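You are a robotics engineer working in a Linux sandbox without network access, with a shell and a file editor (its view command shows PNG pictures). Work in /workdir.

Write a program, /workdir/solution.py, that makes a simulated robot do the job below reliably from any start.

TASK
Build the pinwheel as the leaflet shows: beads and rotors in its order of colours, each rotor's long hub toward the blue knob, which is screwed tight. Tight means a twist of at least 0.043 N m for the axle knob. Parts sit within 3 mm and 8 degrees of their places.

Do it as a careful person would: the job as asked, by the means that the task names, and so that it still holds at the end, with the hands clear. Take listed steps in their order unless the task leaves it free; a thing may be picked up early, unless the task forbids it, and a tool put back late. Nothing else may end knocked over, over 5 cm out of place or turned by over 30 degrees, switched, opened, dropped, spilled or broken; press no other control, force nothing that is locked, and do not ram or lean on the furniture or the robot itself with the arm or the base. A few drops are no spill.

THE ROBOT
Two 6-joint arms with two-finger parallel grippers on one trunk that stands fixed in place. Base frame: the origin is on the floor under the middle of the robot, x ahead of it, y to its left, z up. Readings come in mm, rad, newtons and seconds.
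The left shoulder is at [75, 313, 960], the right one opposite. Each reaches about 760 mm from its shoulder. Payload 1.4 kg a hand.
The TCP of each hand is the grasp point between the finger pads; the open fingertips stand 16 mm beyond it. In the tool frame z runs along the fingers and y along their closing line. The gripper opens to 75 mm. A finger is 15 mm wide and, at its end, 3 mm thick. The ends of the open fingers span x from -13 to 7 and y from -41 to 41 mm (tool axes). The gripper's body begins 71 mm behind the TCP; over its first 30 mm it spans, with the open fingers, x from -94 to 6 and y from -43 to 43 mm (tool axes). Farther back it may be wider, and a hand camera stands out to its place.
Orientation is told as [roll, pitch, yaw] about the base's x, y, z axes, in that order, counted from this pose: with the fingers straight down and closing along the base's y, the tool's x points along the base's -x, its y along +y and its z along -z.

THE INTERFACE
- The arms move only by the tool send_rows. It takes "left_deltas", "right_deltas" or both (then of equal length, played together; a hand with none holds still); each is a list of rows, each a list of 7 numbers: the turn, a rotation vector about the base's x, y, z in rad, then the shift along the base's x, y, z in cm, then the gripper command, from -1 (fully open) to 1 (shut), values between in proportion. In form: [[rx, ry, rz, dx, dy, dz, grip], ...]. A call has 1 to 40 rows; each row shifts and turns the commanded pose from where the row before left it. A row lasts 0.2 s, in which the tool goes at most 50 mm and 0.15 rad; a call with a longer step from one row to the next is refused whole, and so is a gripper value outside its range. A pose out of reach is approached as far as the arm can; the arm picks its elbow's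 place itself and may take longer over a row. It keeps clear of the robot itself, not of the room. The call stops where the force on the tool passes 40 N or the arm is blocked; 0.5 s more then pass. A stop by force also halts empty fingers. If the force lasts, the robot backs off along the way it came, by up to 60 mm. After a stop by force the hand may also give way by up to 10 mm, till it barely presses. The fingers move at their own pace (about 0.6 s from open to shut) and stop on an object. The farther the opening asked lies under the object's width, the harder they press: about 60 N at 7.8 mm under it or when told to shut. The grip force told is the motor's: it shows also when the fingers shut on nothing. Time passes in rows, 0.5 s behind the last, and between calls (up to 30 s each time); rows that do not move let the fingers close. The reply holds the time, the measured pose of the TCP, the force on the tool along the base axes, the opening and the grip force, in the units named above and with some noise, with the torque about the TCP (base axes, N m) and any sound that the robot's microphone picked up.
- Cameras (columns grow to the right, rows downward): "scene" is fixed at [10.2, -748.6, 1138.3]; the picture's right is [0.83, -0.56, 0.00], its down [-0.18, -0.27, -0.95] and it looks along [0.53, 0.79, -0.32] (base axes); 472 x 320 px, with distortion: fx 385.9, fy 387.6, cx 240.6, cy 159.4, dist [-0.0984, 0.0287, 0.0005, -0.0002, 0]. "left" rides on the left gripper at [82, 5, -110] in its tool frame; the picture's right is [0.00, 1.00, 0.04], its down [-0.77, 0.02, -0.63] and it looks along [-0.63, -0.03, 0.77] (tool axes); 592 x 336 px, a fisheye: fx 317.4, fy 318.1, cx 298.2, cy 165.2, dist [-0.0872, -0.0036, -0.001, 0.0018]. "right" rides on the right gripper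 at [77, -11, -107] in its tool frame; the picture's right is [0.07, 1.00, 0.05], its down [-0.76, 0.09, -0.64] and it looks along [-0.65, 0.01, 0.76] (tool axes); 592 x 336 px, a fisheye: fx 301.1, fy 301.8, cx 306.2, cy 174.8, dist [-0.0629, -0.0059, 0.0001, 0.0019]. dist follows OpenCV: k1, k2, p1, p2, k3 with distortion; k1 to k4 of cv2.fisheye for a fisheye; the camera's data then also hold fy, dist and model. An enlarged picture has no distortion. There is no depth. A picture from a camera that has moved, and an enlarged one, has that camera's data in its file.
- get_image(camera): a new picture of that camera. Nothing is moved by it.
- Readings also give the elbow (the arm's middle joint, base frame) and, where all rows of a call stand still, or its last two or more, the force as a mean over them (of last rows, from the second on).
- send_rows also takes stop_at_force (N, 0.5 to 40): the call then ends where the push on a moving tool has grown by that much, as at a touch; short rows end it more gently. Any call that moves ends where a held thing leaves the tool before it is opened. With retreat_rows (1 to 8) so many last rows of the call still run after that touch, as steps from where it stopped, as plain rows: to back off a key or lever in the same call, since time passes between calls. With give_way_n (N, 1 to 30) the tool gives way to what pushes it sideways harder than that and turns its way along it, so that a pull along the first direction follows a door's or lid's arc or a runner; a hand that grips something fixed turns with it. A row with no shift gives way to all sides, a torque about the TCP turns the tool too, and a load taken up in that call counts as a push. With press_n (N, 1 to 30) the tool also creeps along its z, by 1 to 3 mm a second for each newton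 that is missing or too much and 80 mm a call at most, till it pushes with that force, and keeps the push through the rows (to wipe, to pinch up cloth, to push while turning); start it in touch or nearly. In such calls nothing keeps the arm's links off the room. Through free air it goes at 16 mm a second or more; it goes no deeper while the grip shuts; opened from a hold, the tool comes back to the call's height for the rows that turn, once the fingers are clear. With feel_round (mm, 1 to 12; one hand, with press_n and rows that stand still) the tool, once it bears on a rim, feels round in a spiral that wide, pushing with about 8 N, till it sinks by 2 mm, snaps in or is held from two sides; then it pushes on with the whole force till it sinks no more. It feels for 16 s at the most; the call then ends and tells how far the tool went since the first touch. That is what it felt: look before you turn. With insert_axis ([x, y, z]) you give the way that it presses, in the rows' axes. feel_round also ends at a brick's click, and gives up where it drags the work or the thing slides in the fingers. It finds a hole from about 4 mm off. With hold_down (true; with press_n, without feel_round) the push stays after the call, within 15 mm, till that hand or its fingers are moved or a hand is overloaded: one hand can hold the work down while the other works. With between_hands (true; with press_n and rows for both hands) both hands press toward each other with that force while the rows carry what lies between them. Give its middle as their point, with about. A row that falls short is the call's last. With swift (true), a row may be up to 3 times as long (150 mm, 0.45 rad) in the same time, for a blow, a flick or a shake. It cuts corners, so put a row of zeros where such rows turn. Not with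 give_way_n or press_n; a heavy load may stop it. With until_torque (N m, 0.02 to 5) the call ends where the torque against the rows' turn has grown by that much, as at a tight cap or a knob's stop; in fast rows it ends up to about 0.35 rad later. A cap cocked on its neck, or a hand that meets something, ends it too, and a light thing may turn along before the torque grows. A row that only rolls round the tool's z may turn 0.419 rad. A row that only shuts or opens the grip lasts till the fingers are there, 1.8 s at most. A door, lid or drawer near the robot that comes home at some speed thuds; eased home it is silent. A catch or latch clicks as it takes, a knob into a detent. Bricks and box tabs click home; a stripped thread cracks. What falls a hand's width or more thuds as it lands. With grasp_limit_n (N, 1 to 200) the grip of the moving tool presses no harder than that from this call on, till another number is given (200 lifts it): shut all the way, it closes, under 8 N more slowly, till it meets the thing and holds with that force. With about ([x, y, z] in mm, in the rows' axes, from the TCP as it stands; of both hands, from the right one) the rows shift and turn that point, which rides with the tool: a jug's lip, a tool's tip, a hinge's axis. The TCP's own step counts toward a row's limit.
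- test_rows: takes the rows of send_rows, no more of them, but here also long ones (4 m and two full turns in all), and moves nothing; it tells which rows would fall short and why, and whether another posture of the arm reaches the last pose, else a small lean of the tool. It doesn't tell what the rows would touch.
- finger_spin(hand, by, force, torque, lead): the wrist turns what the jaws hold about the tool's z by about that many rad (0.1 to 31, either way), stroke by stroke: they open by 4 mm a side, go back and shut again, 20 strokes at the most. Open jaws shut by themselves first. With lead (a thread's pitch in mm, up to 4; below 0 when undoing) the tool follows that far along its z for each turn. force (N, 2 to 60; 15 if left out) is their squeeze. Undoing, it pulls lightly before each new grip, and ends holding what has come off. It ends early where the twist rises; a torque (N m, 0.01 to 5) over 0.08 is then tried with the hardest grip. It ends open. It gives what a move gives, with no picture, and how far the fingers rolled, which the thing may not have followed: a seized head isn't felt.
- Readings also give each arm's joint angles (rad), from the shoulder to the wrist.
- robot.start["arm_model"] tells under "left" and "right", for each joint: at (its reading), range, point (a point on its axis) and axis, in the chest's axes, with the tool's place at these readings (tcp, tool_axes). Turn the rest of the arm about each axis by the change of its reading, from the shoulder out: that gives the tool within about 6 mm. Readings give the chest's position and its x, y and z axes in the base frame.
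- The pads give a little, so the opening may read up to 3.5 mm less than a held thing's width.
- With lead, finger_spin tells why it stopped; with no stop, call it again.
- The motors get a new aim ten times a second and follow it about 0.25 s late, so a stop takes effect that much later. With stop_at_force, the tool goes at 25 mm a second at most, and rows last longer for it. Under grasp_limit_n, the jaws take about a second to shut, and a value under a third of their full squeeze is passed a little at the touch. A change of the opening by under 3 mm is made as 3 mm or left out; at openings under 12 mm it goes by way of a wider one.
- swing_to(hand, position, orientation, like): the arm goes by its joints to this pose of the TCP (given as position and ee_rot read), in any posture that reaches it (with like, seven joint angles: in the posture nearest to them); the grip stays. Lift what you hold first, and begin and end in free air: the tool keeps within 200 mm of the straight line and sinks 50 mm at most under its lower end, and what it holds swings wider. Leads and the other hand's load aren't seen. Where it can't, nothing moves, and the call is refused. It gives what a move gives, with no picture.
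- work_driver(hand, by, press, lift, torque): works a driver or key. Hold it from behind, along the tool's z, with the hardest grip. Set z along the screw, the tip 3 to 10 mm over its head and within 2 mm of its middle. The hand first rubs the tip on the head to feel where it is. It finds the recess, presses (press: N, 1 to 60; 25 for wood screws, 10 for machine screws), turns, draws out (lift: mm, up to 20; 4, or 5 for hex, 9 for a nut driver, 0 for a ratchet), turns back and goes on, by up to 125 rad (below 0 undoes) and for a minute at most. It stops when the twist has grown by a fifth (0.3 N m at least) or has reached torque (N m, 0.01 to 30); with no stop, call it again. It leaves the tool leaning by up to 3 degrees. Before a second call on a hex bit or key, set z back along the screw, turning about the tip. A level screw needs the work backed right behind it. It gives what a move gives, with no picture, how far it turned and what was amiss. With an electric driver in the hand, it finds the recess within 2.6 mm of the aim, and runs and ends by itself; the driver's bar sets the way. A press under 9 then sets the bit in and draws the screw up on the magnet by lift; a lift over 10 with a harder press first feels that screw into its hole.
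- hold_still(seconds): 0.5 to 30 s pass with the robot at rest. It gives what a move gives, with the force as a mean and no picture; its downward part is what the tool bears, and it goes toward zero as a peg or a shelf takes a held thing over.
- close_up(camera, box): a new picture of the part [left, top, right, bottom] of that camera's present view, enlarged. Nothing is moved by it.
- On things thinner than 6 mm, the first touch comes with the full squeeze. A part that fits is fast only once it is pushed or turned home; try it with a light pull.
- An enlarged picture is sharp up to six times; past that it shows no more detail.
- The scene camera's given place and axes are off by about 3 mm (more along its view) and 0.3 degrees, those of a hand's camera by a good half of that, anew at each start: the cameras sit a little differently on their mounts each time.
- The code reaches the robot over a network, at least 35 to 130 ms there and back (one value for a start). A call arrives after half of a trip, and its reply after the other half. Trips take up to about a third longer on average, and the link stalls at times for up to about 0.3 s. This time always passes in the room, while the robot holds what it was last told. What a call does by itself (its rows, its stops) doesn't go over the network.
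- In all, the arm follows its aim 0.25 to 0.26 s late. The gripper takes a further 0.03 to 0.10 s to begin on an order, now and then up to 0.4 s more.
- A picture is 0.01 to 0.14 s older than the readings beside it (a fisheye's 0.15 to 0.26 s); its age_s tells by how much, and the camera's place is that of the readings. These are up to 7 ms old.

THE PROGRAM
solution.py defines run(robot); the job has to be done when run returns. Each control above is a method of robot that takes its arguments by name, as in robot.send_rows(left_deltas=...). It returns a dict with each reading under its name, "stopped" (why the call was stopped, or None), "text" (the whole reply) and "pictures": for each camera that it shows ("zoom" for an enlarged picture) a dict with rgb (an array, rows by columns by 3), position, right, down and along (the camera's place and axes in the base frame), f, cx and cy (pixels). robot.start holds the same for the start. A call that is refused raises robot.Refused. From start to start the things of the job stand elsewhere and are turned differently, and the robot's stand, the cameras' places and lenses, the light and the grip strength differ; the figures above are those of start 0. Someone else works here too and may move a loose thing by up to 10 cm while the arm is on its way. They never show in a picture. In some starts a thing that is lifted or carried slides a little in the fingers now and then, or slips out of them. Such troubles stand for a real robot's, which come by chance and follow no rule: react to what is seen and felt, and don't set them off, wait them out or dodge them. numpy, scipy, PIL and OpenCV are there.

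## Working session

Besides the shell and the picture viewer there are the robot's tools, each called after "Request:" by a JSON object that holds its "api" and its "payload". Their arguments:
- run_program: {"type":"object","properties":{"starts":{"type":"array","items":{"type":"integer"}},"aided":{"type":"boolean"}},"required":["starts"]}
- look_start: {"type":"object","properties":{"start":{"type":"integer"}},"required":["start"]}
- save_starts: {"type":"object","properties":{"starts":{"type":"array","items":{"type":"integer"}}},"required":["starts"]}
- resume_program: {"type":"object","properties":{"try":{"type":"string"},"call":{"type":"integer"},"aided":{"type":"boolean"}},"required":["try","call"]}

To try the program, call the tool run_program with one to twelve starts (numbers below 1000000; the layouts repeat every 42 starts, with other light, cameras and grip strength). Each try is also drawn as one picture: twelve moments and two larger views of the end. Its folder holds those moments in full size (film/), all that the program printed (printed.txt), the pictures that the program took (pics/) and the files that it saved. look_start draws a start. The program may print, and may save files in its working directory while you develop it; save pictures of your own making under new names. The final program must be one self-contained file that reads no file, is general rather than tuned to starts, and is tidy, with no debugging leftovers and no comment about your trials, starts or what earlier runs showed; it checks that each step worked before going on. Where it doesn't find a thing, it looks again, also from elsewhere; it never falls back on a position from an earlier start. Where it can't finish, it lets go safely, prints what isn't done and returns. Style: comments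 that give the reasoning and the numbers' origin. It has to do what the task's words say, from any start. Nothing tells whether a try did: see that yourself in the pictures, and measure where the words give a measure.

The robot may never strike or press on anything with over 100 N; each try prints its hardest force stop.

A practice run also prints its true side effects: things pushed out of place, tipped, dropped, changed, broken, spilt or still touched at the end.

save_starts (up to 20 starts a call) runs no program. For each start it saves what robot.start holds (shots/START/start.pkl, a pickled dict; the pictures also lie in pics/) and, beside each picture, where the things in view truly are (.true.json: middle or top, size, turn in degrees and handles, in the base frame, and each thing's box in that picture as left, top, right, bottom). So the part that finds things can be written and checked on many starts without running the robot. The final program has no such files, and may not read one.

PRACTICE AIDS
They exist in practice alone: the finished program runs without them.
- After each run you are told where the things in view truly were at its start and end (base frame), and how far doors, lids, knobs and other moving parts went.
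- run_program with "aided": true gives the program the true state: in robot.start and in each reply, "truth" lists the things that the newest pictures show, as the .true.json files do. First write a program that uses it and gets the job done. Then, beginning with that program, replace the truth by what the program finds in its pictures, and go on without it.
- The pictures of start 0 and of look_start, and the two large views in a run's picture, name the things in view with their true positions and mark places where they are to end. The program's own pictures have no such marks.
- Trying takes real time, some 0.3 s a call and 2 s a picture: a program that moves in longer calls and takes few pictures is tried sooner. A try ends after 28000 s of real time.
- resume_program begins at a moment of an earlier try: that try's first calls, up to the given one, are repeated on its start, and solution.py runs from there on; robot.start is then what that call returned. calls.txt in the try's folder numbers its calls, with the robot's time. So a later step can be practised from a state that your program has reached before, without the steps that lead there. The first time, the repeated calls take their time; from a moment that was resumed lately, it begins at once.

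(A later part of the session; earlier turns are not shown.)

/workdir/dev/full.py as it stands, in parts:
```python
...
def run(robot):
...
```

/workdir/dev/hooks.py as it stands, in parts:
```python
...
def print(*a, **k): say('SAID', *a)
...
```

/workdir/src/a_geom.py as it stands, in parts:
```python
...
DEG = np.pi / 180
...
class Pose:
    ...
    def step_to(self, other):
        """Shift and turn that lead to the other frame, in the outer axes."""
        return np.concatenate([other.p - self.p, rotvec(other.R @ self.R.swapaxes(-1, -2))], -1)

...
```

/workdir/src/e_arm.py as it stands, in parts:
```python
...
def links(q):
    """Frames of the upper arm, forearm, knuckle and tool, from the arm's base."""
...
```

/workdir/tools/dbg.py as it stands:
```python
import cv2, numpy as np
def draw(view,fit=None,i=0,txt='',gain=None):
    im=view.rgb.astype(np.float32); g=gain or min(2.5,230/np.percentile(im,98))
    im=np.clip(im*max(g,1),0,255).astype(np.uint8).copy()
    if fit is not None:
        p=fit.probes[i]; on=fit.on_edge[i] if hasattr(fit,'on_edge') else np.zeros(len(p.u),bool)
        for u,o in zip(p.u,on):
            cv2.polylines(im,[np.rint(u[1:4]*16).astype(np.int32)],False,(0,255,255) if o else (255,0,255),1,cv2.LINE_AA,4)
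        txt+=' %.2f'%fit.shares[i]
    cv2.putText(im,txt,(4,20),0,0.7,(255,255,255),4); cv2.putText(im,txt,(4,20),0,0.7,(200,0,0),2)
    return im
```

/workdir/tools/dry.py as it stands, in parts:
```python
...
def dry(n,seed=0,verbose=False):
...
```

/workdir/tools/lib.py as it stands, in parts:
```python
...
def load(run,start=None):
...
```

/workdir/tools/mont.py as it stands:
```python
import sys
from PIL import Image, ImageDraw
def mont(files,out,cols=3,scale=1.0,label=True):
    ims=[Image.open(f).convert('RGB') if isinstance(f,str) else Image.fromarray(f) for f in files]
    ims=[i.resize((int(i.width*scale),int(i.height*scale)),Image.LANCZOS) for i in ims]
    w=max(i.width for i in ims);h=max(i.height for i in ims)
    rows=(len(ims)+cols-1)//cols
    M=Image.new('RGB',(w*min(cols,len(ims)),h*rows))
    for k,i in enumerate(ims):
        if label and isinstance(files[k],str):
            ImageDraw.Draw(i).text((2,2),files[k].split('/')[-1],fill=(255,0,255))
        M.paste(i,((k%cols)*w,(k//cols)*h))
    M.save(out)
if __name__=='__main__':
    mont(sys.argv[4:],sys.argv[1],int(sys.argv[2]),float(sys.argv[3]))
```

Request:
{"api": "run_program", "payload": {"starts": [0,1,2,3,5,8,10,12], "aided": true}}

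```text
start 0: the program ran to its end; ended at 519 s after 220 calls; force stops 0; side effects: none; picture: runs/042_start0/film.png
truly, at the start (base frame, mm): pinwheel foot middle [577.0, -6.0, 760.0], turned -73.0 degrees; square stick middle [519.0, 154.0, 761.0], turned 106.0 degrees; axle block middle [531.0, 223.0, 763.0], turned -85.0 degrees; pinwheel rotor middle [562.0, -191.0, 763.0], turned 127.0 degrees; large bead middle [682.0, 378.0, 759.0], turned 26.0 degrees; pinwheel rotor middle [450.0, -319.0, 763.0], turned 27.0 degrees; large bead middle [543.0, 331.0, 764.0], turned 100.0 degrees; pinwheel rotor middle [414.0, -187.0, 763.0], turned 144.0 degrees; large bead middle [535.0, 425.0, 759.0], turned -146.0 degrees; axle spacer middle [489.0, 265.0, 754.0], turned 93.0 degrees; axle spacer middle [415.0, 263.0, 754.0], turned 145.0 degrees; axle knob middle [570.0, -360.0, 757.0], turned -179.0 degrees; rotor tray middle [518.0, -262.0, 752.0], turned -84.0 degrees
truly, at the end (base frame, mm): pinwheel foot middle [577.0, -6.0, 760.0], turned -73.0 degrees; square stick middle [519.0, 154.0, 761.0], turned 106.0 degrees; axle block middle [531.0, 223.0, 763.0], turned -85.0 degrees; pinwheel rotor middle [562.0, -191.0, 763.0], turned 127.0 degrees; large bead middle [682.0, 378.0, 759.0], turned 26.0 degrees; pinwheel rotor middle [450.0, -319.0, 763.0], turned 27.0 degrees; large bead middle [543.0, 331.0, 764.0], turned 100.0 degrees; pinwheel rotor middle [414.0, -187.0, 763.0], turned 144.0 degrees; large bead middle [550.0, 521.0, 759.0], turned -149.0 degrees; axle spacer middle [489.0, 265.0, 754.0], turned 93.0 degrees; axle spacer middle [415.0, 263.0, 754.0], turned 145.0 degrees; axle knob middle [570.0, -360.0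, 757.0], turned -179.0 degrees; rotor tray middle [518.0, -262.0, 752.0], turned -84.0 degrees; pinwheel leaflet middle [844.0, 119.0, 877.0], turned -92.0 degrees; stick parts tray middle [523.0, 246.0, 754.0], turned -85.0 degrees
[220  519] SAID <run_path>.Trouble: not found: white bead

start 1: the program did not end by itself; ended at 345 s after 148 calls; force stops 0; side effects: pinwheel stick is still touched; picture: runs/042_start1/film.png
truly, at the start (base frame, mm): pinwheel foot middle [411.0, -30.0, 757.0], turned -44.0 degrees; square stick middle [382.0, 133.0, 757.0], turned 93.0 degrees; axle block middle [382.0, 176.0, 762.0], turned -76.0 degrees; pinwheel rotor middle [527.0, -226.0, 760.0], turned 8.0 degrees; large bead middle [407.0, 261.0, 761.0], turned -143.0 degrees; pinwheel rotor middle [446.0, -392.0, 760.0], turned -55.0 degrees; large bead middle [283.0, 374.0, 756.0], turned 47.0 degrees; pinwheel rotor middle [361.0, -264.0, 760.0], turned -94.0 degrees; large bead middle [277.0, 292.0, 761.0], turned 120.0 degrees; axle spacer middle [209.0, 195.0, 746.0], turned 92.0 degrees; axle spacer middle [350.0, 224.0, 751.0], turned 178.0 degrees; axle knob middle [514.0, -351.0, 754.0], turned -178.0 degrees; stick parts tray middle [369.0, 200.0, 752.0], turned -76.0 degrees; rotor tray middle [486.0, -308.0, 749.0], turned -79.0 degrees; pinwheel leaflet middle [713.0, 53.0, 874.0], turned -73.0 degrees
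truly, at the end (base frame, mm): pinwheel foot middle [411.0, -30.0, 757.0], turned -44.0 degrees; square stick middle [381.0, 133.0, 801.0], turned 92.0 degrees; axle block middle [382.0, 176.0, 762.0], turned -76.0 degrees; pinwheel rotor middle [527.0, -226.0, 760.0], turned 8.0 degrees; large bead middle [407.0, 261.0, 761.0], turned -143.0 degrees; pinwheel rotor middle [439.0, -362.0, 760.0], turned -55.0 degrees; large bead middle [283.0, 374.0, 756.0], turned 47.0 degrees; pinwheel rotor middle [361.0, -264.0, 760.0], turned -94.0 degrees; large bead middle [277.0, 292.0, 761.0], turned 120.0 degrees; axle spacer middle [209.0, 195.0, 746.0], turned 92.0 degrees; axle spacer middle [350.0, 224.0, 751.0], turned 178.0 degrees; axle knob middle [514.0, -351.0, 754.0], turned -178.0 degrees; stick parts tray middle [369.0, 200.0, 752.0], turned -76.0 degrees; pinwheel leaflet middle [713.0, 53.0, 874.0], turned -73.0 degrees; rotor tray middle [486.0, -308.0, 749.0], turned -79.0 degrees

start 2: the program did not end by itself; ended at 834 s after 389 calls; force stops 0; side effects: pinwheel head is still touched; picture: runs/042_start2/film.png
truly, at the start (base frame, mm): pinwheel foot middle [418.0, -98.0, 752.0], turned 151.0 degrees; square stick middle [402.0, 34.0, 754.0], turned 81.0 degrees; axle block middle [374.0, 96.0, 756.0], turned 68.0 degrees; pinwheel rotor middle [504.0, -305.0, 754.0], turned 44.0 degrees; large bead middle [537.0, 183.0, 751.0], turned 170.0 degrees; pinwheel rotor middle [365.0, -461.0, 754.0], turned 108.0 degrees; large bead middle [355.0, 309.0, 751.0], turned 109.0 degrees; pinwheel rotor middle [346.0, -308.0, 754.0], turned -138.0 degrees; large bead middle [285.0, 235.0, 756.0], turned -42.0 degrees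; axle spacer middle [232.0, 99.0, 741.0], turned 117.0 degrees; axle spacer middle [264.0, 37.0, 746.0], turned 103.0 degrees; axle knob middle [612.0, -459.0, 743.0], turned -86.0 degrees; stick parts tray middle [380.0, 136.0, 746.0], turned -85.0 degrees; rotor tray middle [440.0, -369.0, 744.0], turned -89.0 degrees
truly, at the end (base frame, mm): pinwheel foot middle [418.0, -98.0, 752.0], turned 151.0 degrees; square stick middle [419.0, -98.0, 835.0], turned -119.0 degrees; axle block middle [374.0, 93.0, 798.0], turned 68.0 degrees; pinwheel rotor middle [504.0, -305.0, 754.0], turned 44.0 degrees; large bead middle [420.0, -99.0, 839.0], turned 108.0 degrees; pinwheel rotor middle [410.0, -434.0, 754.0], turned 108.0 degrees; large bead middle [418.0, -98.0, 811.0], turned 122.0 degrees; pinwheel rotor middle [346.0, -308.0, 754.0], turned -138.0 degrees; large bead middle [418.0, -99.0, 782.0], turned -70.0 degrees; axle spacer middle [232.0, 99.0, 741.0], turned 117.0 degrees; axle spacer middle [264.0, 37.0, 746.0], turned 103.0 degrees; axle knob middle [612.0, -459.0, 743.0], turned -86.0 degrees; stick parts tray middle [380.0, 136.0, 746.0], turned -85.0 degrees; pinwheel leaflet middle [710.0, -37.0, 869.0], turned -83.0 degrees

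start 3: the program did not end by itself; ended at 479 s after 200 calls; force stops 0; side effects: pinwheel stick is still touched; picture: runs/042_start3/film.png
truly, at the start (base frame, mm): pinwheel foot middle [527.0, -79.0, 762.0], turned -138.0 degrees; square stick middle [484.0, 90.0, 765.0], turned -75.0 degrees; axle block middle [452.0, 151.0, 768.0], turned -109.0 degrees; pinwheel rotor middle [591.0, -259.0, 764.0], turned -129.0 degrees; large bead middle [580.0, 345.0, 761.0], turned 14.0 degrees; pinwheel rotor middle [509.0, -399.0, 764.0], turned -56.0 degrees; large bead middle [445.0, 261.0, 766.0], turned 139.0 degrees; pinwheel rotor middle [451.0, -252.0, 764.0], turned 21.0 degrees; large bead middle [359.0, 352.0, 761.0], turned 72.0 degrees; axle spacer middle [336.0, 220.0, 756.0], turned -6.0 degrees; axle spacer middle [369.0, 117.0, 756.0], turned 68.0 degrees; axle knob middle [594.0, -391.0, 758.0], turned -38.0 degrees; stick parts tray middle [452.0, 178.0, 757.0], turned -70.0 degrees; rotor tray middle [555.0, -328.0, 754.0], turned -80.0 degrees
truly, at the end (base frame, mm): pinwheel foot middle [527.0, -79.0, 762.0], turned -138.0 degrees; square stick middle [483.0, 90.0, 808.0], turned -75.0 degrees; axle block middle [452.0, 151.0, 768.0], turned -109.0 degrees; pinwheel rotor middle [591.0, -259.0, 764.0], turned -129.0 degrees; large bead middle [580.0, 345.0, 761.0], turned 14.0 degrees; pinwheel rotor middle [509.0, -399.0, 764.0], turned -56.0 degrees; large bead middle [445.0, 261.0, 766.0], turned 139.0 degrees; pinwheel rotor middle [451.0, -252.0, 764.0], turned 21.0 degrees; large bead middle [359.0, 352.0, 761.0], turned 72.0 degrees; axle spacer middle [336.0, 220.0, 756.0], turned -6.0 degrees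; axle spacer middle [369.0, 117.0, 756.0], turned 68.0 degrees; axle knob middle [594.0, -391.0, 758.0], turned -38.0 degrees; stick parts tray middle [452.0, 178.0, 757.0], turned -70.0 degrees; pinwheel leaflet middle [805.0, 35.0, 879.0], turned -70.0 degrees; rotor tray middle [555.0, -328.0, 754.0], turned -80.0 degrees

start 5: the program did not end by itself; ended at 1810 s after 878 calls; force stops 0; side effects: pinwheel spacer0 is still touched; picture: runs/042_start5/film.png
truly, at the start (base frame, mm): pinwheel foot middle [485.0, 85.0, 751.0], turned -21.0 degrees; square stick middle [477.0, 258.0, 753.0], turned -81.0 degrees; axle block middle [476.0, 310.0, 755.0], turned -80.0 degrees; pinwheel rotor middle [562.0, -120.0, 754.0], turned -2.0 degrees; large bead middle [541.0, 414.0, 755.0], turned -31.0 degrees; pinwheel rotor middle [446.0, -262.0, 754.0], turned -19.0 degrees; large bead middle [348.0, 496.0, 750.0], turned 144.0 degrees; pinwheel rotor middle [414.0, -131.0, 754.0], turned -108.0 degrees; large bead middle [428.0, 506.0, 750.0], turned 77.0 degrees; axle spacer middle [383.0, 347.0, 745.0], turned -131.0 degrees; axle spacer middle [395.0, 279.0, 745.0], turned -42.0 degrees; axle knob middle [745.0, -259.0, 743.0], turned -21.0 degrees; stick parts tray middle [465.0, 334.0, 746.0], turned -80.0 degrees; rotor tray middle [537.0, -202.0, 744.0], turned -76.0 degrees
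truly, at the end (base frame, mm): pinwheel foot middle [483.0, 86.0, 751.0], turned -21.0 degrees; square stick middle [483.0, 84.0, 833.0], turned -111.0 degrees; axle block middle [465.0, 35.0, 918.0], turned -21.0 degrees; pinwheel rotor middle [471.0, 51.0, 921.0], turned 159.0 degrees; large bead middle [483.0, 85.0, 838.0], turned -66.0 degrees; pinwheel rotor middle [462.0, 28.0, 920.0], turned -19.0 degrees; large bead middle [483.0, 85.0, 809.0], turned 58.0 degrees; pinwheel rotor middle [453.0, 5.0, 918.0], turned -25.0 degrees; large bead middle [483.0, 86.0, 781.0], turned 42.0 degrees; axle spacer middle [449.0, -327.0, 788.0], turned -113.0 degrees; axle spacer middle [477.0, 67.0, 922.0], turned 155.0 degrees; axle knob middle [745.0, -259.0, 743.0], turned -21.0 degrees; rotor tray middle [535.0, -203.0, 744.0], turned -77.0 degrees; stick parts tray middle [465.0, 334.0, 746.0], turned -80.0 degrees; white t-shirt middle [877.0, -392.0, 768.0], its own corners (two of the hem, then the upper outer ends) [[800.0, -411.0, 738.0], [869.0, -390.0, 737.0], [943.0, -480.0, 737.0], [809.0, -326.0, 737.0]], the middle of its top edge [963.0, -399.0, 741.0], 20% lying open
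[632 1362] SAID the yellow spacer isn't where it was; starting that step afresh
[865 1781] SAID the yellow spacer doesn't go onto the brown block; starting that step afresh

start 8: the program ran to its end; ended at 2164 s after 922 calls; force stops 0; side effects: none; picture: runs/042_start8/film.png
truly, at the start (base frame, mm): pinwheel foot middle [571.0, -159.0, 758.0], turned -23.0 degrees; square stick middle [462.0, -7.0, 759.0], turned 79.0 degrees; axle block middle [479.0, 72.0, 763.0], turned -92.0 degrees; pinwheel rotor middle [479.0, -412.0, 760.0], turned -60.0 degrees; large bead middle [575.0, 130.0, 763.0], turned -14.0 degrees; pinwheel rotor middle [317.0, -511.0, 760.0], turned 8.0 degrees; large bead middle [510.0, 266.0, 757.0], turned 1.0 degrees; pinwheel rotor middle [358.0, -378.0, 760.0], turned 160.0 degrees; large bead middle [449.0, 280.0, 757.0], turned 55.0 degrees; axle spacer middle [372.0, 46.0, 752.0], turned -123.0 degrees; axle spacer middle [404.0, 171.0, 752.0], turned 37.0 degrees; axle knob middle [506.0, -560.0, 754.0], turned -66.0 degrees; rotor tray middle [418.0, -443.0, 749.0], turned -103.0 degrees; stick parts tray middle [473.0, 97.0, 753.0], turned -92.0 degrees; pinwheel leaflet middle [768.0, -140.0, 875.0], turned -91.0 degrees
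truly, at the end (base frame, mm): pinwheel foot middle [570.0, -159.0, 758.0], turned -23.0 degrees; square stick middle [571.0, -161.0, 844.0], turned 67.0 degrees; axle block middle [550.0, -212.0, 933.0], turned -23.0 degrees; pinwheel rotor middle [557.0, -196.0, 936.0], turned 161.0 degrees; large bead middle [571.0, -161.0, 849.0], turned -69.0 degrees; pinwheel rotor middle [547.0, -220.0, 935.0], turned 153.0 degrees; large bead middle [571.0, -160.0, 819.0], turned 155.0 degrees; pinwheel rotor middle [536.0, -244.0, 933.0], turned -19.0 degrees; large bead middle [570.0, -160.0, 789.0], turned -95.0 degrees; axle spacer middle [529.0, -260.0, 933.0], turned 156.0 degrees; axle knob middle [525.0, -270.0, 933.0], turned 157.0 degrees; rotor tray middle [418.0, -443.0, 749.0], turned -103.0 degrees; stick parts tray middle [474.0, 98.0, 753.0], turned -92.0 degrees
[922 2164] DONE

start 10: the program ran to its end; ended at 825 s after 466 calls; force stops 2, the hardest at 42 N; side effects: pinwheel stick is still touched; picture: runs/042_start10/film.png
truly, at the start (base frame, mm): pinwheel foot middle [465.0, -66.0, 763.0], turned -148.0 degrees; square stick middle [401.0, 138.0, 764.0], turned -71.0 degrees; axle block middle [385.0, 205.0, 766.0], turned -71.0 degrees; pinwheel rotor middle [508.0, -251.0, 764.0], turned -41.0 degrees; large bead middle [495.0, 400.0, 762.0], turned 50.0 degrees; pinwheel rotor middle [407.0, -419.0, 764.0], turned 152.0 degrees; large bead middle [373.0, 281.0, 766.0], turned 140.0 degrees; pinwheel rotor middle [366.0, -309.0, 765.0], turned -43.0 degrees; large bead middle [316.0, 401.0, 762.0], turned 54.0 degrees; axle spacer middle [244.0, 237.0, 756.0], turned 156.0 degrees; axle spacer middle [269.0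, 160.0, 756.0], turned 2.0 degrees; axle knob middle [658.0, -280.0, 754.0], turned -131.0 degrees; stick parts tray middle [370.0, 228.0, 756.0], turned -71.0 degrees; rotor tray middle [478.0, -320.0, 754.0], turned -78.0 degrees; pinwheel leaflet middle [720.0, 64.0, 879.0], turned -80.0 degrees
truly, at the end (base frame, mm): pinwheel foot middle [447.0, -51.0, 763.0], turned -153.0 degrees; square stick middle [449.0, -52.0, 858.0], turned -154.0 degrees; axle block middle [385.0, 205.0, 766.0], turned -71.0 degrees; pinwheel rotor middle [508.0, -251.0, 764.0], turned -41.0 degrees; large bead middle [495.0, 400.0, 762.0], turned 50.0 degrees; pinwheel rotor middle [407.0, -419.0, 764.0], turned 152.0 degrees; pinwheel rotor middle [366.0, -309.0, 765.0], turned -43.0 degrees; axle spacer middle [244.0, 237.0, 756.0], turned 156.0 degrees; axle spacer middle [269.0, 160.0, 756.0], turned 2.0 degrees; axle knob middle [658.0, -280.0, 754.0], turned -131.0 degrees; pinwheel leaflet middle [720.0, 64.0, 879.0], turned -80.0 degrees; rotor tray middle [478.0, -320.0, 754.0], turned -78.0 degrees; stick parts tray middle [370.0, 228.0, 756.0], turned -71.0 degrees
[465  822] SAID the wooden stick doesn't go onto the brown foot; starting that step afresh
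[466  825] SAID <run_path>.Trouble: the left arm was stopped: it fell short

start 12: the program did not end by itself; ended at 349 s after 147 calls; force stops 0; side effects: pinwheel stick is still touched; picture: runs/042_start12/film.png
truly, at the start (base frame, mm): pinwheel foot middle [379.0, -117.0, 753.0], turned 127.0 degrees; square stick middle [407.0, 47.0, 755.0], turned 95.0 degrees; axle block middle [393.0, 108.0, 758.0], turned 94.0 degrees; pinwheel rotor middle [427.0, -400.0, 755.0], turned -137.0 degrees; large bead middle [324.0, 201.0, 757.0], turned 158.0 degrees; pinwheel rotor middle [297.0, -462.0, 755.0], turned 66.0 degrees; large bead middle [249.0, 265.0, 752.0], turned 75.0 degrees; pinwheel rotor middle [301.0, -302.0, 755.0], turned -29.0 degrees; large bead middle [487.0, 150.0, 757.0], turned 48.0 degrees; axle spacer middle [370.0, 194.0, 747.0], turned -43.0 degrees; axle spacer middle [304.0, 114.0, 747.0], turned 119.0 degrees; axle knob middle [520.0, -536.0, 744.0], turned -148.0 degrees; stick parts tray middle [400.0, 125.0, 747.0], turned -92.0 degrees; rotor tray middle [360.0, -403.0, 745.0], turned -97.0 degrees; pinwheel leaflet middle [664.0, -142.0, 870.0], turned -90.0 degrees
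truly, at the end (base frame, mm): pinwheel foot middle [379.0, -117.0, 753.0], turned 127.0 degrees; square stick middle [405.0, 44.0, 798.0], turned 95.0 degrees; axle block middle [393.0, 108.0, 758.0], turned 94.0 degrees; pinwheel rotor middle [427.0, -400.0, 755.0], turned -137.0 degrees; large bead middle [324.0, 201.0, 757.0], turned 158.0 degrees; pinwheel rotor middle [297.0, -462.0, 755.0], turned 66.0 degrees; pinwheel rotor middle [301.0, -302.0, 755.0], turned -29.0 degrees; large bead middle [487.0, 150.0, 757.0], turned 48.0 degrees; axle spacer middle [370.0, 194.0, 747.0], turned -43.0 degrees; axle spacer middle [304.0, 114.0, 747.0], turned 119.0 degrees; axle knob middle [520.0, -536.0, 744.0], turned -148.0 degrees; stick parts tray middle [400.0, 125.0, 747.0], turned -92.0 degrees; pinwheel leaflet middle [664.0, -142.0, 870.0], turned -90.0 degrees
```

```bash
cd /workdir; for s in 1 2 3 12; do tail -c 300 runs/042_start$s/printed.txt; tail -2 runs/042_start$s/calls.txt | cut -c1-150; ls -l --time-style=full-iso runs/042_start$s/log.txt; done; free -m; cat /sys/fs/cgroup/memory.max /sys/fs/cgroup/memory.peak /sys/fs/cgroup/memory.events 2>/dev/null; df -h /workdir /tmp | cat; du -sh runs
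```

```text
147 342.9 s send_rows
148 344.8 s send_rows
-rw-r--r-- 1 agent agent 259 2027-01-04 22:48:03.893714454 +0000 runs/042_start1/log.txt
388 832.0 s send_rows
389 834.0 s send_rows
-rw-r--r-- 1 agent agent 2802 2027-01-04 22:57:49.308768571 +0000 runs/042_start2/log.txt
199 476.5 s send_rows
200 478.6 s send_rows
-rw-r--r-- 1 agent agent 425 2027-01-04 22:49:28.633069017 +0000 runs/042_start3/log.txt
146 347.2 s send_rows
147 349.2 s send_rows
-rw-r--r-- 1 agent agent 257 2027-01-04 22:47:50.442375032 +0000 runs/042_start12/log.txt
               total        used        free      shared  buff/cache   available
Mem:            3984         337        3559          13         312        3647
Swap:              0           0           0
Filesystem      Size  Used Avail Use% Mounted on
/dev/vda        252G  4.0G   78G   5% /
/dev/vda        252G  4.0G   78G   5% /
2.5G	runs
```

```bash
cd /workdir && dmesg 2>/dev/null | grep -i "killed process" | tail -5 | cut -c1-170; /usr/bin/time -v python tools/dry.py 1 2>&1 | grep -i "maximum res\| ok " | cut -c1-80; python - <<'E'
import resource,subprocess
subprocess.run('python tools/dry.py 3',shell=True,stdout=subprocess.DEVNULL); print(resource.getrusage(resource.RUSAGE_CHILDREN).ru_maxrss/1000,'MB')
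E
cut -c1-170 runs/042_start8/log.txt | awk '/CHECKPOINT s9/{f=1} f'
```

```text
1397.64 MB
[650 1430] CHECKPOINT s9
[657 1446] picked yellow spacer right [-4.8 -0.  18.1] [ 0.5  0.  -0.9] w 14.6 15.9 cost 3.3
[665 1466]   measured host [ 1.2 -1.2 -0.4] [0.2 0.3 0.1] grasp [-2.1  1.1 -1.4] [-0. -0.  0.]
[679 1482]   glance [-0.6  1.1 -3.5] believed [ 0.6  2.6 -2.9]
[682 1486]   glance None believed [  0.6   1.9 -14.9]
[682 1486]      stir
[685 1495]   glance None believed [  0.7   3.5 -14.8]
[692 1508]   measured host [-0.3 -0.1  0.3] [ 0.1  0.2 -0.1] grasp [ 2.1 -0.6 -1. ] [-0.   0.6  0. ]
[700 1516]   glance [-1.7  0.4 -4.5] believed [-1.1  1.2 -3.3]
[703 1520]   glance None believed [  1.1   2.6 -14.4]
[703 1520]      stir
[706 1528]   glance None believed [  1.    4.1 -14.3]
[713 1539]   measured host [ 0.8 -0.5  0.4] [-0.   0.3 -0.2] grasp [ 0.5 -2.2 -0.1] [ 0.3 -0.1 -0.2]
[721 1548]   glance [0.5 2.9 0.7] believed [-1.8  2.  -4.3]
[721 1548]      stir
[724 1556]   glance [ 3.8  0.3 -3. ] believed [-0.9  1.  -4. ]
[727 1560]   glance [ 2.7  1.5 -9.7] believed [  1.1   2.4 -14. ]
[727 1560]      stir
[730 1568]   glance None believed [  1.1   5.4 -14.5]
[737 1579]   measured host [ 0.1  0.2 -0.7] [ 0.3 -0.1  0.1] grasp [0.4 2.  0.7] [-0.3  0.2  0.2]
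[745 1588]   glance [-1.3  0.9 -2.4] believed [-1.2  1.9 -3.8]
[748 1591]   glance None believed [ -0.2  -0.  -14.6]
[748 1591]      stir
[751 1600]   glance None believed [  0.2   2.3 -14.5]
[758 1616]   measured host [ 0.  -0.8 -0.2] [-0.2 -0.   0.1] grasp [ 0.3 -0.7 -1.1] [ 0.1  0.2 -0. ]
[772 1634]   glance [ 0.8  1.6 -2.7] believed [-0.4  1.2 -3.5]
[775 1638]   glance [  0.5   2.8 -12.7] believed [  0.4   0.8 -14.5]
[794 1685]   inspected yellow spacer True [  0.9  -0.4 -17.8] want 17.1
[794 1685] CHECKPOINT s10
[803 1707] picked blue knob right [-2.7  0.  19.3] [ 0.3 -0.  -0.9] w 25.1 25.9 cost 2.2
[811 1727]   measured host [1.3 1.  0.1] [0.3 0.1 0.4] grasp [-1.  -0.3  0.6] [ 2.3 -1.5 -0.9]
[831 1768]   measured host [-2.5  0.6  0.5] [-0.3 -0.1 -0.4] grasp [ 1.2 -1.4 -0.1] [-0.1 -0.   0. ]
[847 1814]   stroke 0 114 d 3.0 M 59 w 25.1
[851 1836]   stroke 0 114 d 3.3 M 12 w 25.3
[855 1856]   stroke 0 114 d 3.6 M 57 w 25.1
[859 1876]   stroke 0 114 d 4.0 M 30 w 25.3
[863 1897]   stroke 0 114 d 4.3 M 0 w 25.2
[867 1918]   stroke 0 114 d 4.6 M -14 w 25.2
[871 1939]   stroke 0 114 d 4.9 M 25 w 25.3
[875 1962]   stroke 0 114 d 5.2 M 6 w 25.1
[879 1982]   stroke 0 114 d 5.5 M 8 w 25.5
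[883 2003]   stroke 0 114 d 5.9 M 8 w 24.9
[887 2022]   stroke 0 114 d 6.2 M 10 w 25.5
[891 2044]   stroke 0 114 d 6.5 M -9 w 25.2
[895 2064]   stroke 0 115 d 6.8 M 21 w 25.3
[899 2084]   stroke 0 114 d 7.1 M 35 w 25.3
[903 2106]   stroke 0 114 d 7.5 M 15 w 25.1
[907 2128]   stroke 0 114 d 7.8 M 22 w 25.5
[911 2141] STOPPED stopped in row 7 (right hand): the torque grew by the amount asked; the commanded pose is now the measured one
[911 2141]   stroke 0 19 d 8.1 M -41 w 25.1
[915 2148] STOPPED stopped in row 4 (right hand): the torque grew by the amount asked; the commanded pose is now the measured one
[915 2148]   stroke 0 0 d 8.2 M -96 w 25.5
[921 2157]   inspected blue knob True [ 0.6 -0.1 -8.2] want 9.7
[922 2164] DONE
```

```bash
cd /workdir && cut -c1-250 runs/042_start10/log.txt | sed -n 4,22p; cut -c1-150 runs/042_start5/log.txt | awk '/CHECKPOINT s9/{f=1} f' | grep -v stir| head -16; cat runs/042_start0/log.txt | head -8
```

```text
[146  348] picked wooden stick left [10.4  0.  92. ] [-0.9  0.  -0.3] w 10.8 11.8 cost 1.5
[154  370]   measured host [-0.1 -0.   0.3] [0. 0. 0.] grasp [-2.   0.1 -0.9] [-2.9 -0.1 -0.5]
[163  380]   glance [-0.9 -1.4 -2.4] believed [-0.9  0.5 -1.8]
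[174  397]   push 2:80.7 3:80.8 4:80.9 5:80.6 6:80.8 7:80.1 8:79.4 9:79.3 10:79.2 0:80.2
[181  407]   measured host [-0.1  0.3  0.1] [ 0. -0.  0.] grasp [ 3.3  0.6 -2. ] [-0.1  1.1 -0.4]
[190  416]   glance [-1.6 -2.1 -2.7] believed [-0.9  0.  -2.7]
[213  444] STOPPED stopped in row 2 (left hand): the arm was blocked; the commanded pose is now the measured one
[213  444] TEXT stops so far: 1
[214  445] TEXT stops so far: 1
[214  445]   push 2:78.7 3:78.1 4:78.1 5:77.8 6:78.0 7:77.2 8:76.5 9:76.3 10:76.2 11:76.7 12:77.0 13:75.9 14:74.4 14:71.8 14:69.2 14:68.7 15:68.5 16:68.4 17:68.7 18:68.7 19:68.9 20:83.9 0:79.6
[215  446] TEXT stops so far: 1
[216  447] TEXT stops so far: 1
[217  448] TEXT stops so far: 1
[218  450] TEXT stops so far: 1
[219  450] TEXT stops so far: 1
[220  451] TEXT stops so far: 1
[221  452] TEXT stops so far: 1
[222  456] TEXT stops so far: 1
[225  464] TEXT stops so far: 1
[630 1355] CHECKPOINT s9
[632 1362] SAID the yellow spacer isn't where it was; starting that step afresh
[653 1416] picked yellow spacer left [-6.9 -0.  17. ] [ 0.7 -0.  -0.7] w 13.3 15.2 cost 1.5
[665 1449] picked yellow spacer right [ 2.7  0.  17.7] [-0.2  0.  -1. ] w 13.3 15.2 cost 3.0
[673 1470]   measured host [ 0.1 -0.4 -0.3] [ 0.2 -0.1 -0.1] grasp [ 1.  -0.8 -1.2] [0.3 0.4 0.1]
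[681 1478]   glance None believed [ 1.4  0.4 -4. ]
[684 1486]   glance [ 0.3 -0.3 -5.5] believed [ 0.3 -1.2 -5.6]
[687 1489]   glance None believed [ -0.5  -0.5 -14.3]
[690 1497]   glance None believed [ -0.9  -2.4 -15.8]
[697 1509]   measured host [ 1.  -0.3 -0.6] [ 0.4 -0.3  0.3] grasp [-1.5  1.3  0.1] [-0.5 -0.3 -0.1]
[705 1517]   glance [-2.3 -1.  -3.9] believed [-0.1 -0.2 -3.1]
[708 1521]   glance [ -2.   -3.7 -10. ] believed [  0.5  -2.  -15.2]
[711 1529]   glance None believed [  0.4  -2.5 -16.9]
[718 1541]   measured host [ 0.5 -0.8  0.6] [-0.2  0.3 -0.2] grasp [0.1 0.3 0.4] [-0.1  0.1 -0. ]
[726 1549]   glance [ 2.1  2.6 -2.4] believed [ 2.7 -1.2 -4.2]
[729 1553]   glance None believed [ -1.2   1.  -14.9]
[ 60  148] calibrated 1.0114
[ 86  211] find green bead True 8 [541.8 329.9 751.5]
[ 92  225] find white bead False 6 [286.  421.4 747.8]
[158  386] find white bead False 4 [306.  397.4 747.8]
[179  429] find white bead False 6 [ 298.  -610.6  747.8]
[196  466] find white bead False 2 [548.  155.4 752.8]
[220  519] find white bead False 8 [ 540.  -118.6  752.8]
[220  519] Traceback (most recent call last):
```

```bash
cd /workdir && for s in 2 5 8; do grep "calibrated\|picked wooden\|picked brown\|push\|inspected wooden\|inspected brown" runs/042_start$s/log.txt | cut -c1-330; done; grep -v "TEXT stops" runs/042_start10/log.txt | sed -n 12,60p | grep -v "stir\|glance" | cut -c1-250; cat runs/042_start10/printed.txt | tail -3
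```

```text
[ 57  154] calibrated 0.9954
[191  458] picked wooden stick right [11.6 -0.  92.1] [-0.9  0.  -0.5] w 10.1 11.4 cost 1.7
[224  517]   push 2:67.6 3:66.6 4:66.4 5:66.5 6:66.1 7:65.0 8:64.3 9:63.7 10:54.1 10:47.6 10:47.1 11:47.4 12:47.4 0:46.4
[230  529]   inspected wooden stick True [  0.3   1.7 -24.1] want 23.6
[389  834] picked brown block right [ 1.7 -0.  25.1] [-0.2  0.  -1. ] w 24.2 25.0 cost 2.5
[ 62  166] calibrated 0.9865
[231  551] picked wooden stick left [12.6 -0.  80.5] [-0.9  0.   0.3] w 10.2 11.3 cost 1.2
[244  578] picked wooden stick left [12.6  0.  90.5] [-0.9 -0.  -0.3] w 10.5 11.3 cost 1.8
[271  627]   push 2:62.5 3:61.3 4:59.8 5:53.8 5:48.2 5:41.7 5:40.9 6:41.1 7:40.5 0:40.9
[277  640]   inspected wooden stick True [  2.8  -0.2 -25.1] want 23.4
[400  894] picked brown block left [ 1.7  0.  23.8] [-0.2 -0.  -1. ] w 23.9 24.8 cost 1.3
[414  929] picked brown block right [ 9.2 -0.  22. ] [-0.7 -0.  -0.7] w 23.9 24.8 cost 3.5
[443  979]   push 2:10.4 2:7.4 2:5.4 2:3.3 2:3.1 3:3.0 4:3.0 0:3.5
[449  990]   inspected brown block True [  1.2  -1.  -17.5] want 17.8
[ 58  159] calibrated 1.0312
[219  530] picked wooden stick right [12.1  0.  79.8] [-0.9 -0.   0.3] w 10.8 11.9 cost 1.9
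[232  556] picked wooden stick right [12.1  0.  88.3] [-1.  -0.  -0.2] w 10.9 11.9 cost 1.7
[260  603]   push 2:73.5 3:73.6 4:73.6 5:73.4 6:73.1 7:72.7 8:72.5 9:72.4 10:71.4 0:71.4
[295  659]   push 2:68.4 3:67.3 4:65.3 4:65.0 5:63.8 6:63.4 7:62.1 8:60.9 9:57.9 9:55.6 9:53.8 9:49.7 9:48.7 10:47.5 11:46.8 0:47.7
[301  672]   inspected wooden stick True [  0.4   1.  -24.9] want 24.4
[446  997] picked brown block right [ 8.1  0.  22.3] [-0.7  0.  -0.7] w 25.1 25.9 cost 2.7
[477 1052]   push 2:30.0 2:26.9 2:25.3 2:24.2 3:20.5 3:19.6 4:19.3 5:19.6 0:20.9
[483 1064]   inspected brown block True [  1.7   0.5 -18.7] want 18.6
[227  464]   measured host [ 0.6 -0.4 -0.3] [-0.1  0.  -0.1] grasp [ 0.4  0.  -5.4] [-0.4  3.8 -0.4]
[258  502] STOPPED stopped in row 2 (left hand): the arm was blocked; the commanded pose is now the measured one
[259  504]   push 2:78.7 3:78.6 4:78.4 5:78.3 6:78.2 7:77.7 8:77.3 9:76.8 10:76.8 11:77.1 12:76.5 13:75.0 13:73.8 14:69.5 14:68.4 15:68.4 16:67.6 17:67.3 18:66.6 19:81.3 0:80.9
[276  532]   measured host [-2.3  4.2  0.1] [ 0.  -0.1 -2.1] grasp [  1.1  -1.1 -10.5] [ 0.3  6.1 -0.9]
[295  562]   measured host [-0.4  0.   0.2] [ 0.1  0.  -0.1] grasp [-0.6  1.1 -4. ] [-0.3  2.7  1.4]
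[316  592]   measured host [ 0.3 -0.3  0.1] [-0.   0.  -0.1] grasp [ 0.9 -0.1 -4.4] [-0.1  2.7 -0.4]
[349  636] STOPPED stopped in row 2 (left hand): the arm was blocked; the commanded pose is now the measured one
[350  638]   push 2:80.4 3:80.1 4:80.3 5:80.7 6:80.4 7:79.7 8:79.0 9:79.1 10:78.5 11:78.6 12:78.1 13:76.3 13:75.9 14:75.8 15:74.4 16:72.9 16:71.4 16:70.8 17:70.3 18:83.9 0:86.7
[371  669]   measured host [-0.6  0.3  0.2] [-0.   0.  -0.7] grasp [ 0.  -1.4 -9.8] [4.4 6.2 0.1]
[389  698] STOPPED stopped in row 5 (left hand): the force on the tool passed its limit at 40 N (the readings are from after the stop); the commanded pose is now the measured one
[390  699] TEXT left hand out of reach, approached as far as the arm can: row 1 (row 1: joint 4 at its end (1 is at the shoulder); short by 13.0 mm and 0.052 rad)
[390  699]   push 2:71.1 2:64.0 2:68.5 0:67.8
[421  760]   measured host [-13.3   8.5   0.1] [ 0.1  0.2 -2.4] grasp [-0.7  0.9  3.4] [-0.1 -1.7  0.4]
[457  816] STOPPED stopped in row 2 (left hand): the force on the tool passed its limit at 42 N (the readings are from after the stop); the commanded pose is now the measured one
[458  817] TEXT left hand out of reach, approached as far as the arm can: row 1 (row 1: joint 4 at its end (1 is at the shoulder); short by 13.0 mm and 0.07 rad)
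[458  817]   push 2:75.4 2:69.1 2:64.3 2:63.9 3:64.9 4:65.6 5:66.2 6:66.5 7:66.9 8:67.7 9:68.2 10:69.1 11:70.0 12:70.4 13:70.7 14:70.6 15:70.5 16:70.7 17:70.2 18:67.8 18:65.0 18:76.6 0:68.6
[459  818] TEXT left hand out of reach, approached as far as the arm can: row 1 (row 1: joint 4 at its end (1 is at the shoulder); short by 10.0 mm and 0.052 rad)
[460  818] TEXT left hand out of reach, approached as far as the arm can: row 1 (row 1: joint 4 at its end (1 is at the shoulder); short by 11.0 mm and 0.052 rad)
[461  819] TEXT left hand out of reach, approached as far as the arm can: row 1 (row 1: joint 4 at its end (1 is at the shoulder); short by 10.0 mm and 0.052 rad)
[462  820] TEXT left hand out of reach, approached as far as the arm can: row 1 (row 1: joint 4 at its end (1 is at the shoulder); short by 10.0 mm and 0.052 rad)
[463  821] TEXT left hand out of reach, approached as far as the arm can: row 1 (row 1: joint 4 at its end (1 is at the shoulder); short by 10.0 mm and 0.052 rad)
[464  822] TEXT left hand out of reach, approached as far as the arm can: row 1 (row 1: joint 4 at its end (1 is at the shoulder); short by 11.0 mm and 0.052 rad)
[465  822] TEXT left hand out of reach, approached as far as the arm can: row 1 (row 1: joint 4 at its end (1 is at the shoulder); short by 10.0 mm and 0.052 rad)
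[465  822] SAID the wooden stick doesn't go onto the brown foot; starting that step afresh
[466  825] TEXT left hand out of reach, approached as far as the arm can: row 1 (row 1: joint 4 at its end (1 is at the shoulder); short by 9.0 mm and 0.052 rad)
[466  825] Traceback (most recent call last):
  File "solution.py", line 1970, in mount
    return join(room, thing, host, depth * Thing.scale, spins or thing.spins())
  File "solution.py", line 1962, in join
    if not (joint.screw if isinstance(thing, Knob) else joint.thread if isinstance(thing, Turned) else joint.press)(depth):
           ~~~~~~~~~~~~~~~~~~~~~~~~~~~~~~~~~~~~~~~~~~~~~~~~~~~~~~~~~~~~~~~~~~~~~~~~~~~~~~~~~~~~~~~~~~~~~~~~~~~~~~~~^^^^^^^
  File "solution.py", line 1696, in press
    self.enter(0.6, go_on)
    ~~~~~~~~~~^^^^^^^^^^^^
  File "solution.py", line 1632, in enter
    raise Trouble(f"the {self.thing} doesn't go onto the {self.host}")
<run_path>.Trouble: the wooden stick doesn't go onto the brown foot
[465  822] SAID the wooden stick doesn't go onto the brown foot; starting that step afresh
[466  825] SAID <run_path>.Trouble: the left arm was stopped: it fell short
```

```bash
cd /workdir && cat > /tmp/wr.py <<'E'
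exec(open('/workdir/tools/lib.py').read())
L=pickle.load(open(f'/workdir/runs/{sys.argv[1]}/log.pkl','rb')); a,b=int(sys.argv[2]),int(sys.argv[3])
np.set_printoptions(precision=1)
P0=None
for n,side,st,aim,read,w in L['wrench']:
    if a<=n<=b:
        P=links(read)[3]; P0=P0 or P; d=P0.step_to(P)
        if n==a: print(read/DEG)
        print(n,int(st),'aim-read',(aim-read)/DEG,'move',d[:3],d[3:]/DEG,'F',w[:3],'M',w[3:])
E
python /tmp/wr.py 042_start10 191 214
```

```text
[-17.2  -0.1  85.8  72.8  -0.4  -1. ]
191 0 aim-read [-0.1 -0.1 -0.3  1.  -0.6 -0.7] move [0. 0. 0.] [0. 0. 0.] F [-0.4  0.7 -1.5] M [ 0.  -0.1  0. ]
192 0 aim-read [-0.   0.4  0.6  1.6  0.5  0. ] move [  94.  -266.2 -176.9] [-36.2 -40.8 -41.1] F [ 1.2 -1.5  3.3] M [-0.1 -0.  -0. ]
193 0 aim-read [-0.1  0.6  0.3  3.5  0.8  0. ] move [  93.2 -265.7 -178.1] [-36.2 -41.1 -41.1] F [-0.6  1.5  7.6] M [0.1 0.1 0. ]
194 0 aim-read [-0.   0.8  0.3  4.6  0.8  0. ] move [  93.1 -265.7 -178.6] [-36.2 -41.1 -41. ] F [-1.4  2.8  9.6] M [0.3 0.2 0. ]
195 0 aim-read [-0.1  0.8  0.3  6.   1.2  0. ] move [  92.8 -265.4 -179.3] [-36.3 -41.1 -41.1] F [-2.6  3.7 11.1] M [0.2 0.1 0. ]
196 0 aim-read [-0.   1.   0.5  6.7  1.2  0. ] move [  93.1 -265.2 -179.9] [-36.1 -40.9 -40.9] F [-3.8  3.5 13.8] M [0.3 0.2 0.1]
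197 0 aim-read [-0.2  0.8  0.6  8.1  1.7  0.1] move [  93.3 -264.8 -181.1] [-36.2 -40.7 -41. ] F [-3.3  3.9 15.4] M [0.3 0.2 0.1]
198 0 aim-read [-0.   1.1  0.6  9.1  1.5  0.2] move [  92.7 -264.3 -182.2] [-36.1 -40.5 -40.7] F [-4.8  3.8 14.1] M [0.2 0.1 0.1]
199 0 aim-read [-0.   1.1  0.6 10.5  1.8  0.3] move [  92.3 -264.9 -182.8] [-36.3 -40.6 -40.8] F [-3.1  4.1 16.6] M [0.2 0.1 0.1]
200 0 aim-read [-0.   1.1  0.6 11.9  2.   0.4] move [  92.  -265.2 -183.3] [-36.4 -40.6 -40.8] F [-3.9  5.2 18.7] M [0.2 0.1 0.1]
201 0 aim-read [-0.1  1.2  0.8 12.8  2.2  0.3] move [  92.1 -265.2 -183.4] [-36.4 -40.5 -40.8] F [-1.8  2.8 17.8] M [0.1 0.1 0.1]
202 0 aim-read [ 0.   1.3  0.8 14.   2.1  0.3] move [  91.9 -265.1 -183.6] [-36.3 -40.4 -40.7] F [-1.5  1.8 17.2] M [-0.  0.  0.]
203 0 aim-read [ 0.1  1.3  1.  14.6  2.1  0.4] move [  91.5 -265.1 -185.2] [-36.1 -39.9 -40.5] F [-2.6  3.5 18. ] M [ 0.  -0.   0.1]
204 0 aim-read [-0.1  1.5  0.9 15.6  2.4  0.4] move [  91.2 -263.4 -187.3] [-36.  -39.7 -40.4] F [-1.   1.4 20.8] M [0.1 0.1 0.1]
205 0 aim-read [ 0.   1.5  0.8 15.6  2.3  0.4] move [  90.5 -263.3 -189.7] [-35.9 -39.5 -40.4] F [-2.3  3.3 22.2] M [0.1 0.1 0.1]
206 0 aim-read [ 0.   1.6  1.  14.8  2.3  0.4] move [  90.2 -263.8 -192.4] [-35.9 -39.1 -40.4] F [-3.5  3.1 22. ] M [0.2 0.2 0.1]
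207 0 aim-read [ 0.1  1.8  1.  15.   2.2  0.6] move [  90.1 -264.6 -192.7] [-36.1 -39.3 -40.3] F [-2.1  3.6 23.2] M [0.2 0.2 0.1]
208 0 aim-read [-0.   1.7  1.  16.6  2.5  0.8] move [  90.7 -264.6 -193.3] [-36.3 -39.5 -40.2] F [-3.8  3.  23.6] M [0.2 0.1 0.2]
209 0 aim-read [ 0.   1.7  1.1 17.9  2.7  0.8] move [  90.4 -264.6 -193.9] [-36.3 -39.5 -40.3] F [-0.9  1.7 23.8] M [0.2 0.1 0.2]
210 0 aim-read [ 0.   1.9  1.2 18.9  2.7  0.8] move [  90.6 -264.5 -194.2] [-36.2 -39.4 -40.2] F [-2.9  1.4 24.6] M [0.1 0.  0.3]
211 0 aim-read [-0.1  1.9  1.2 20.2  2.8  0.8] move [  91.1 -263.7 -194.7] [-36.2 -39.4 -40.1] F [-0.7 -0.6 24.7] M [0.1 0.1 0.3]
212 0 aim-read [ 0.1  2.   1.3 21.2  3.   0.8] move [  90.6 -264.1 -195. ] [-36.2 -39.2 -40.1] F [-1.2  0.1 25.4] M [0.1 0.  0.2]
213 1 aim-read [0. 0. 0. 0. 0. 0.] move [  95.6 -267.6 -179.7] [-37.1 -42.  -40.2] F [-3.4  3.7 10.6] M [0.4 0.2 0.1]
214 0 aim-read [ 0.1 -0.9 -0.3  1.2 -0.2  0.4] move [  94.  -266.9 -174.4] [-36.6 -41.8 -40.8] F [ 3.4 -3.3  0. ] M [-0.1 -0.1  0. ]
```

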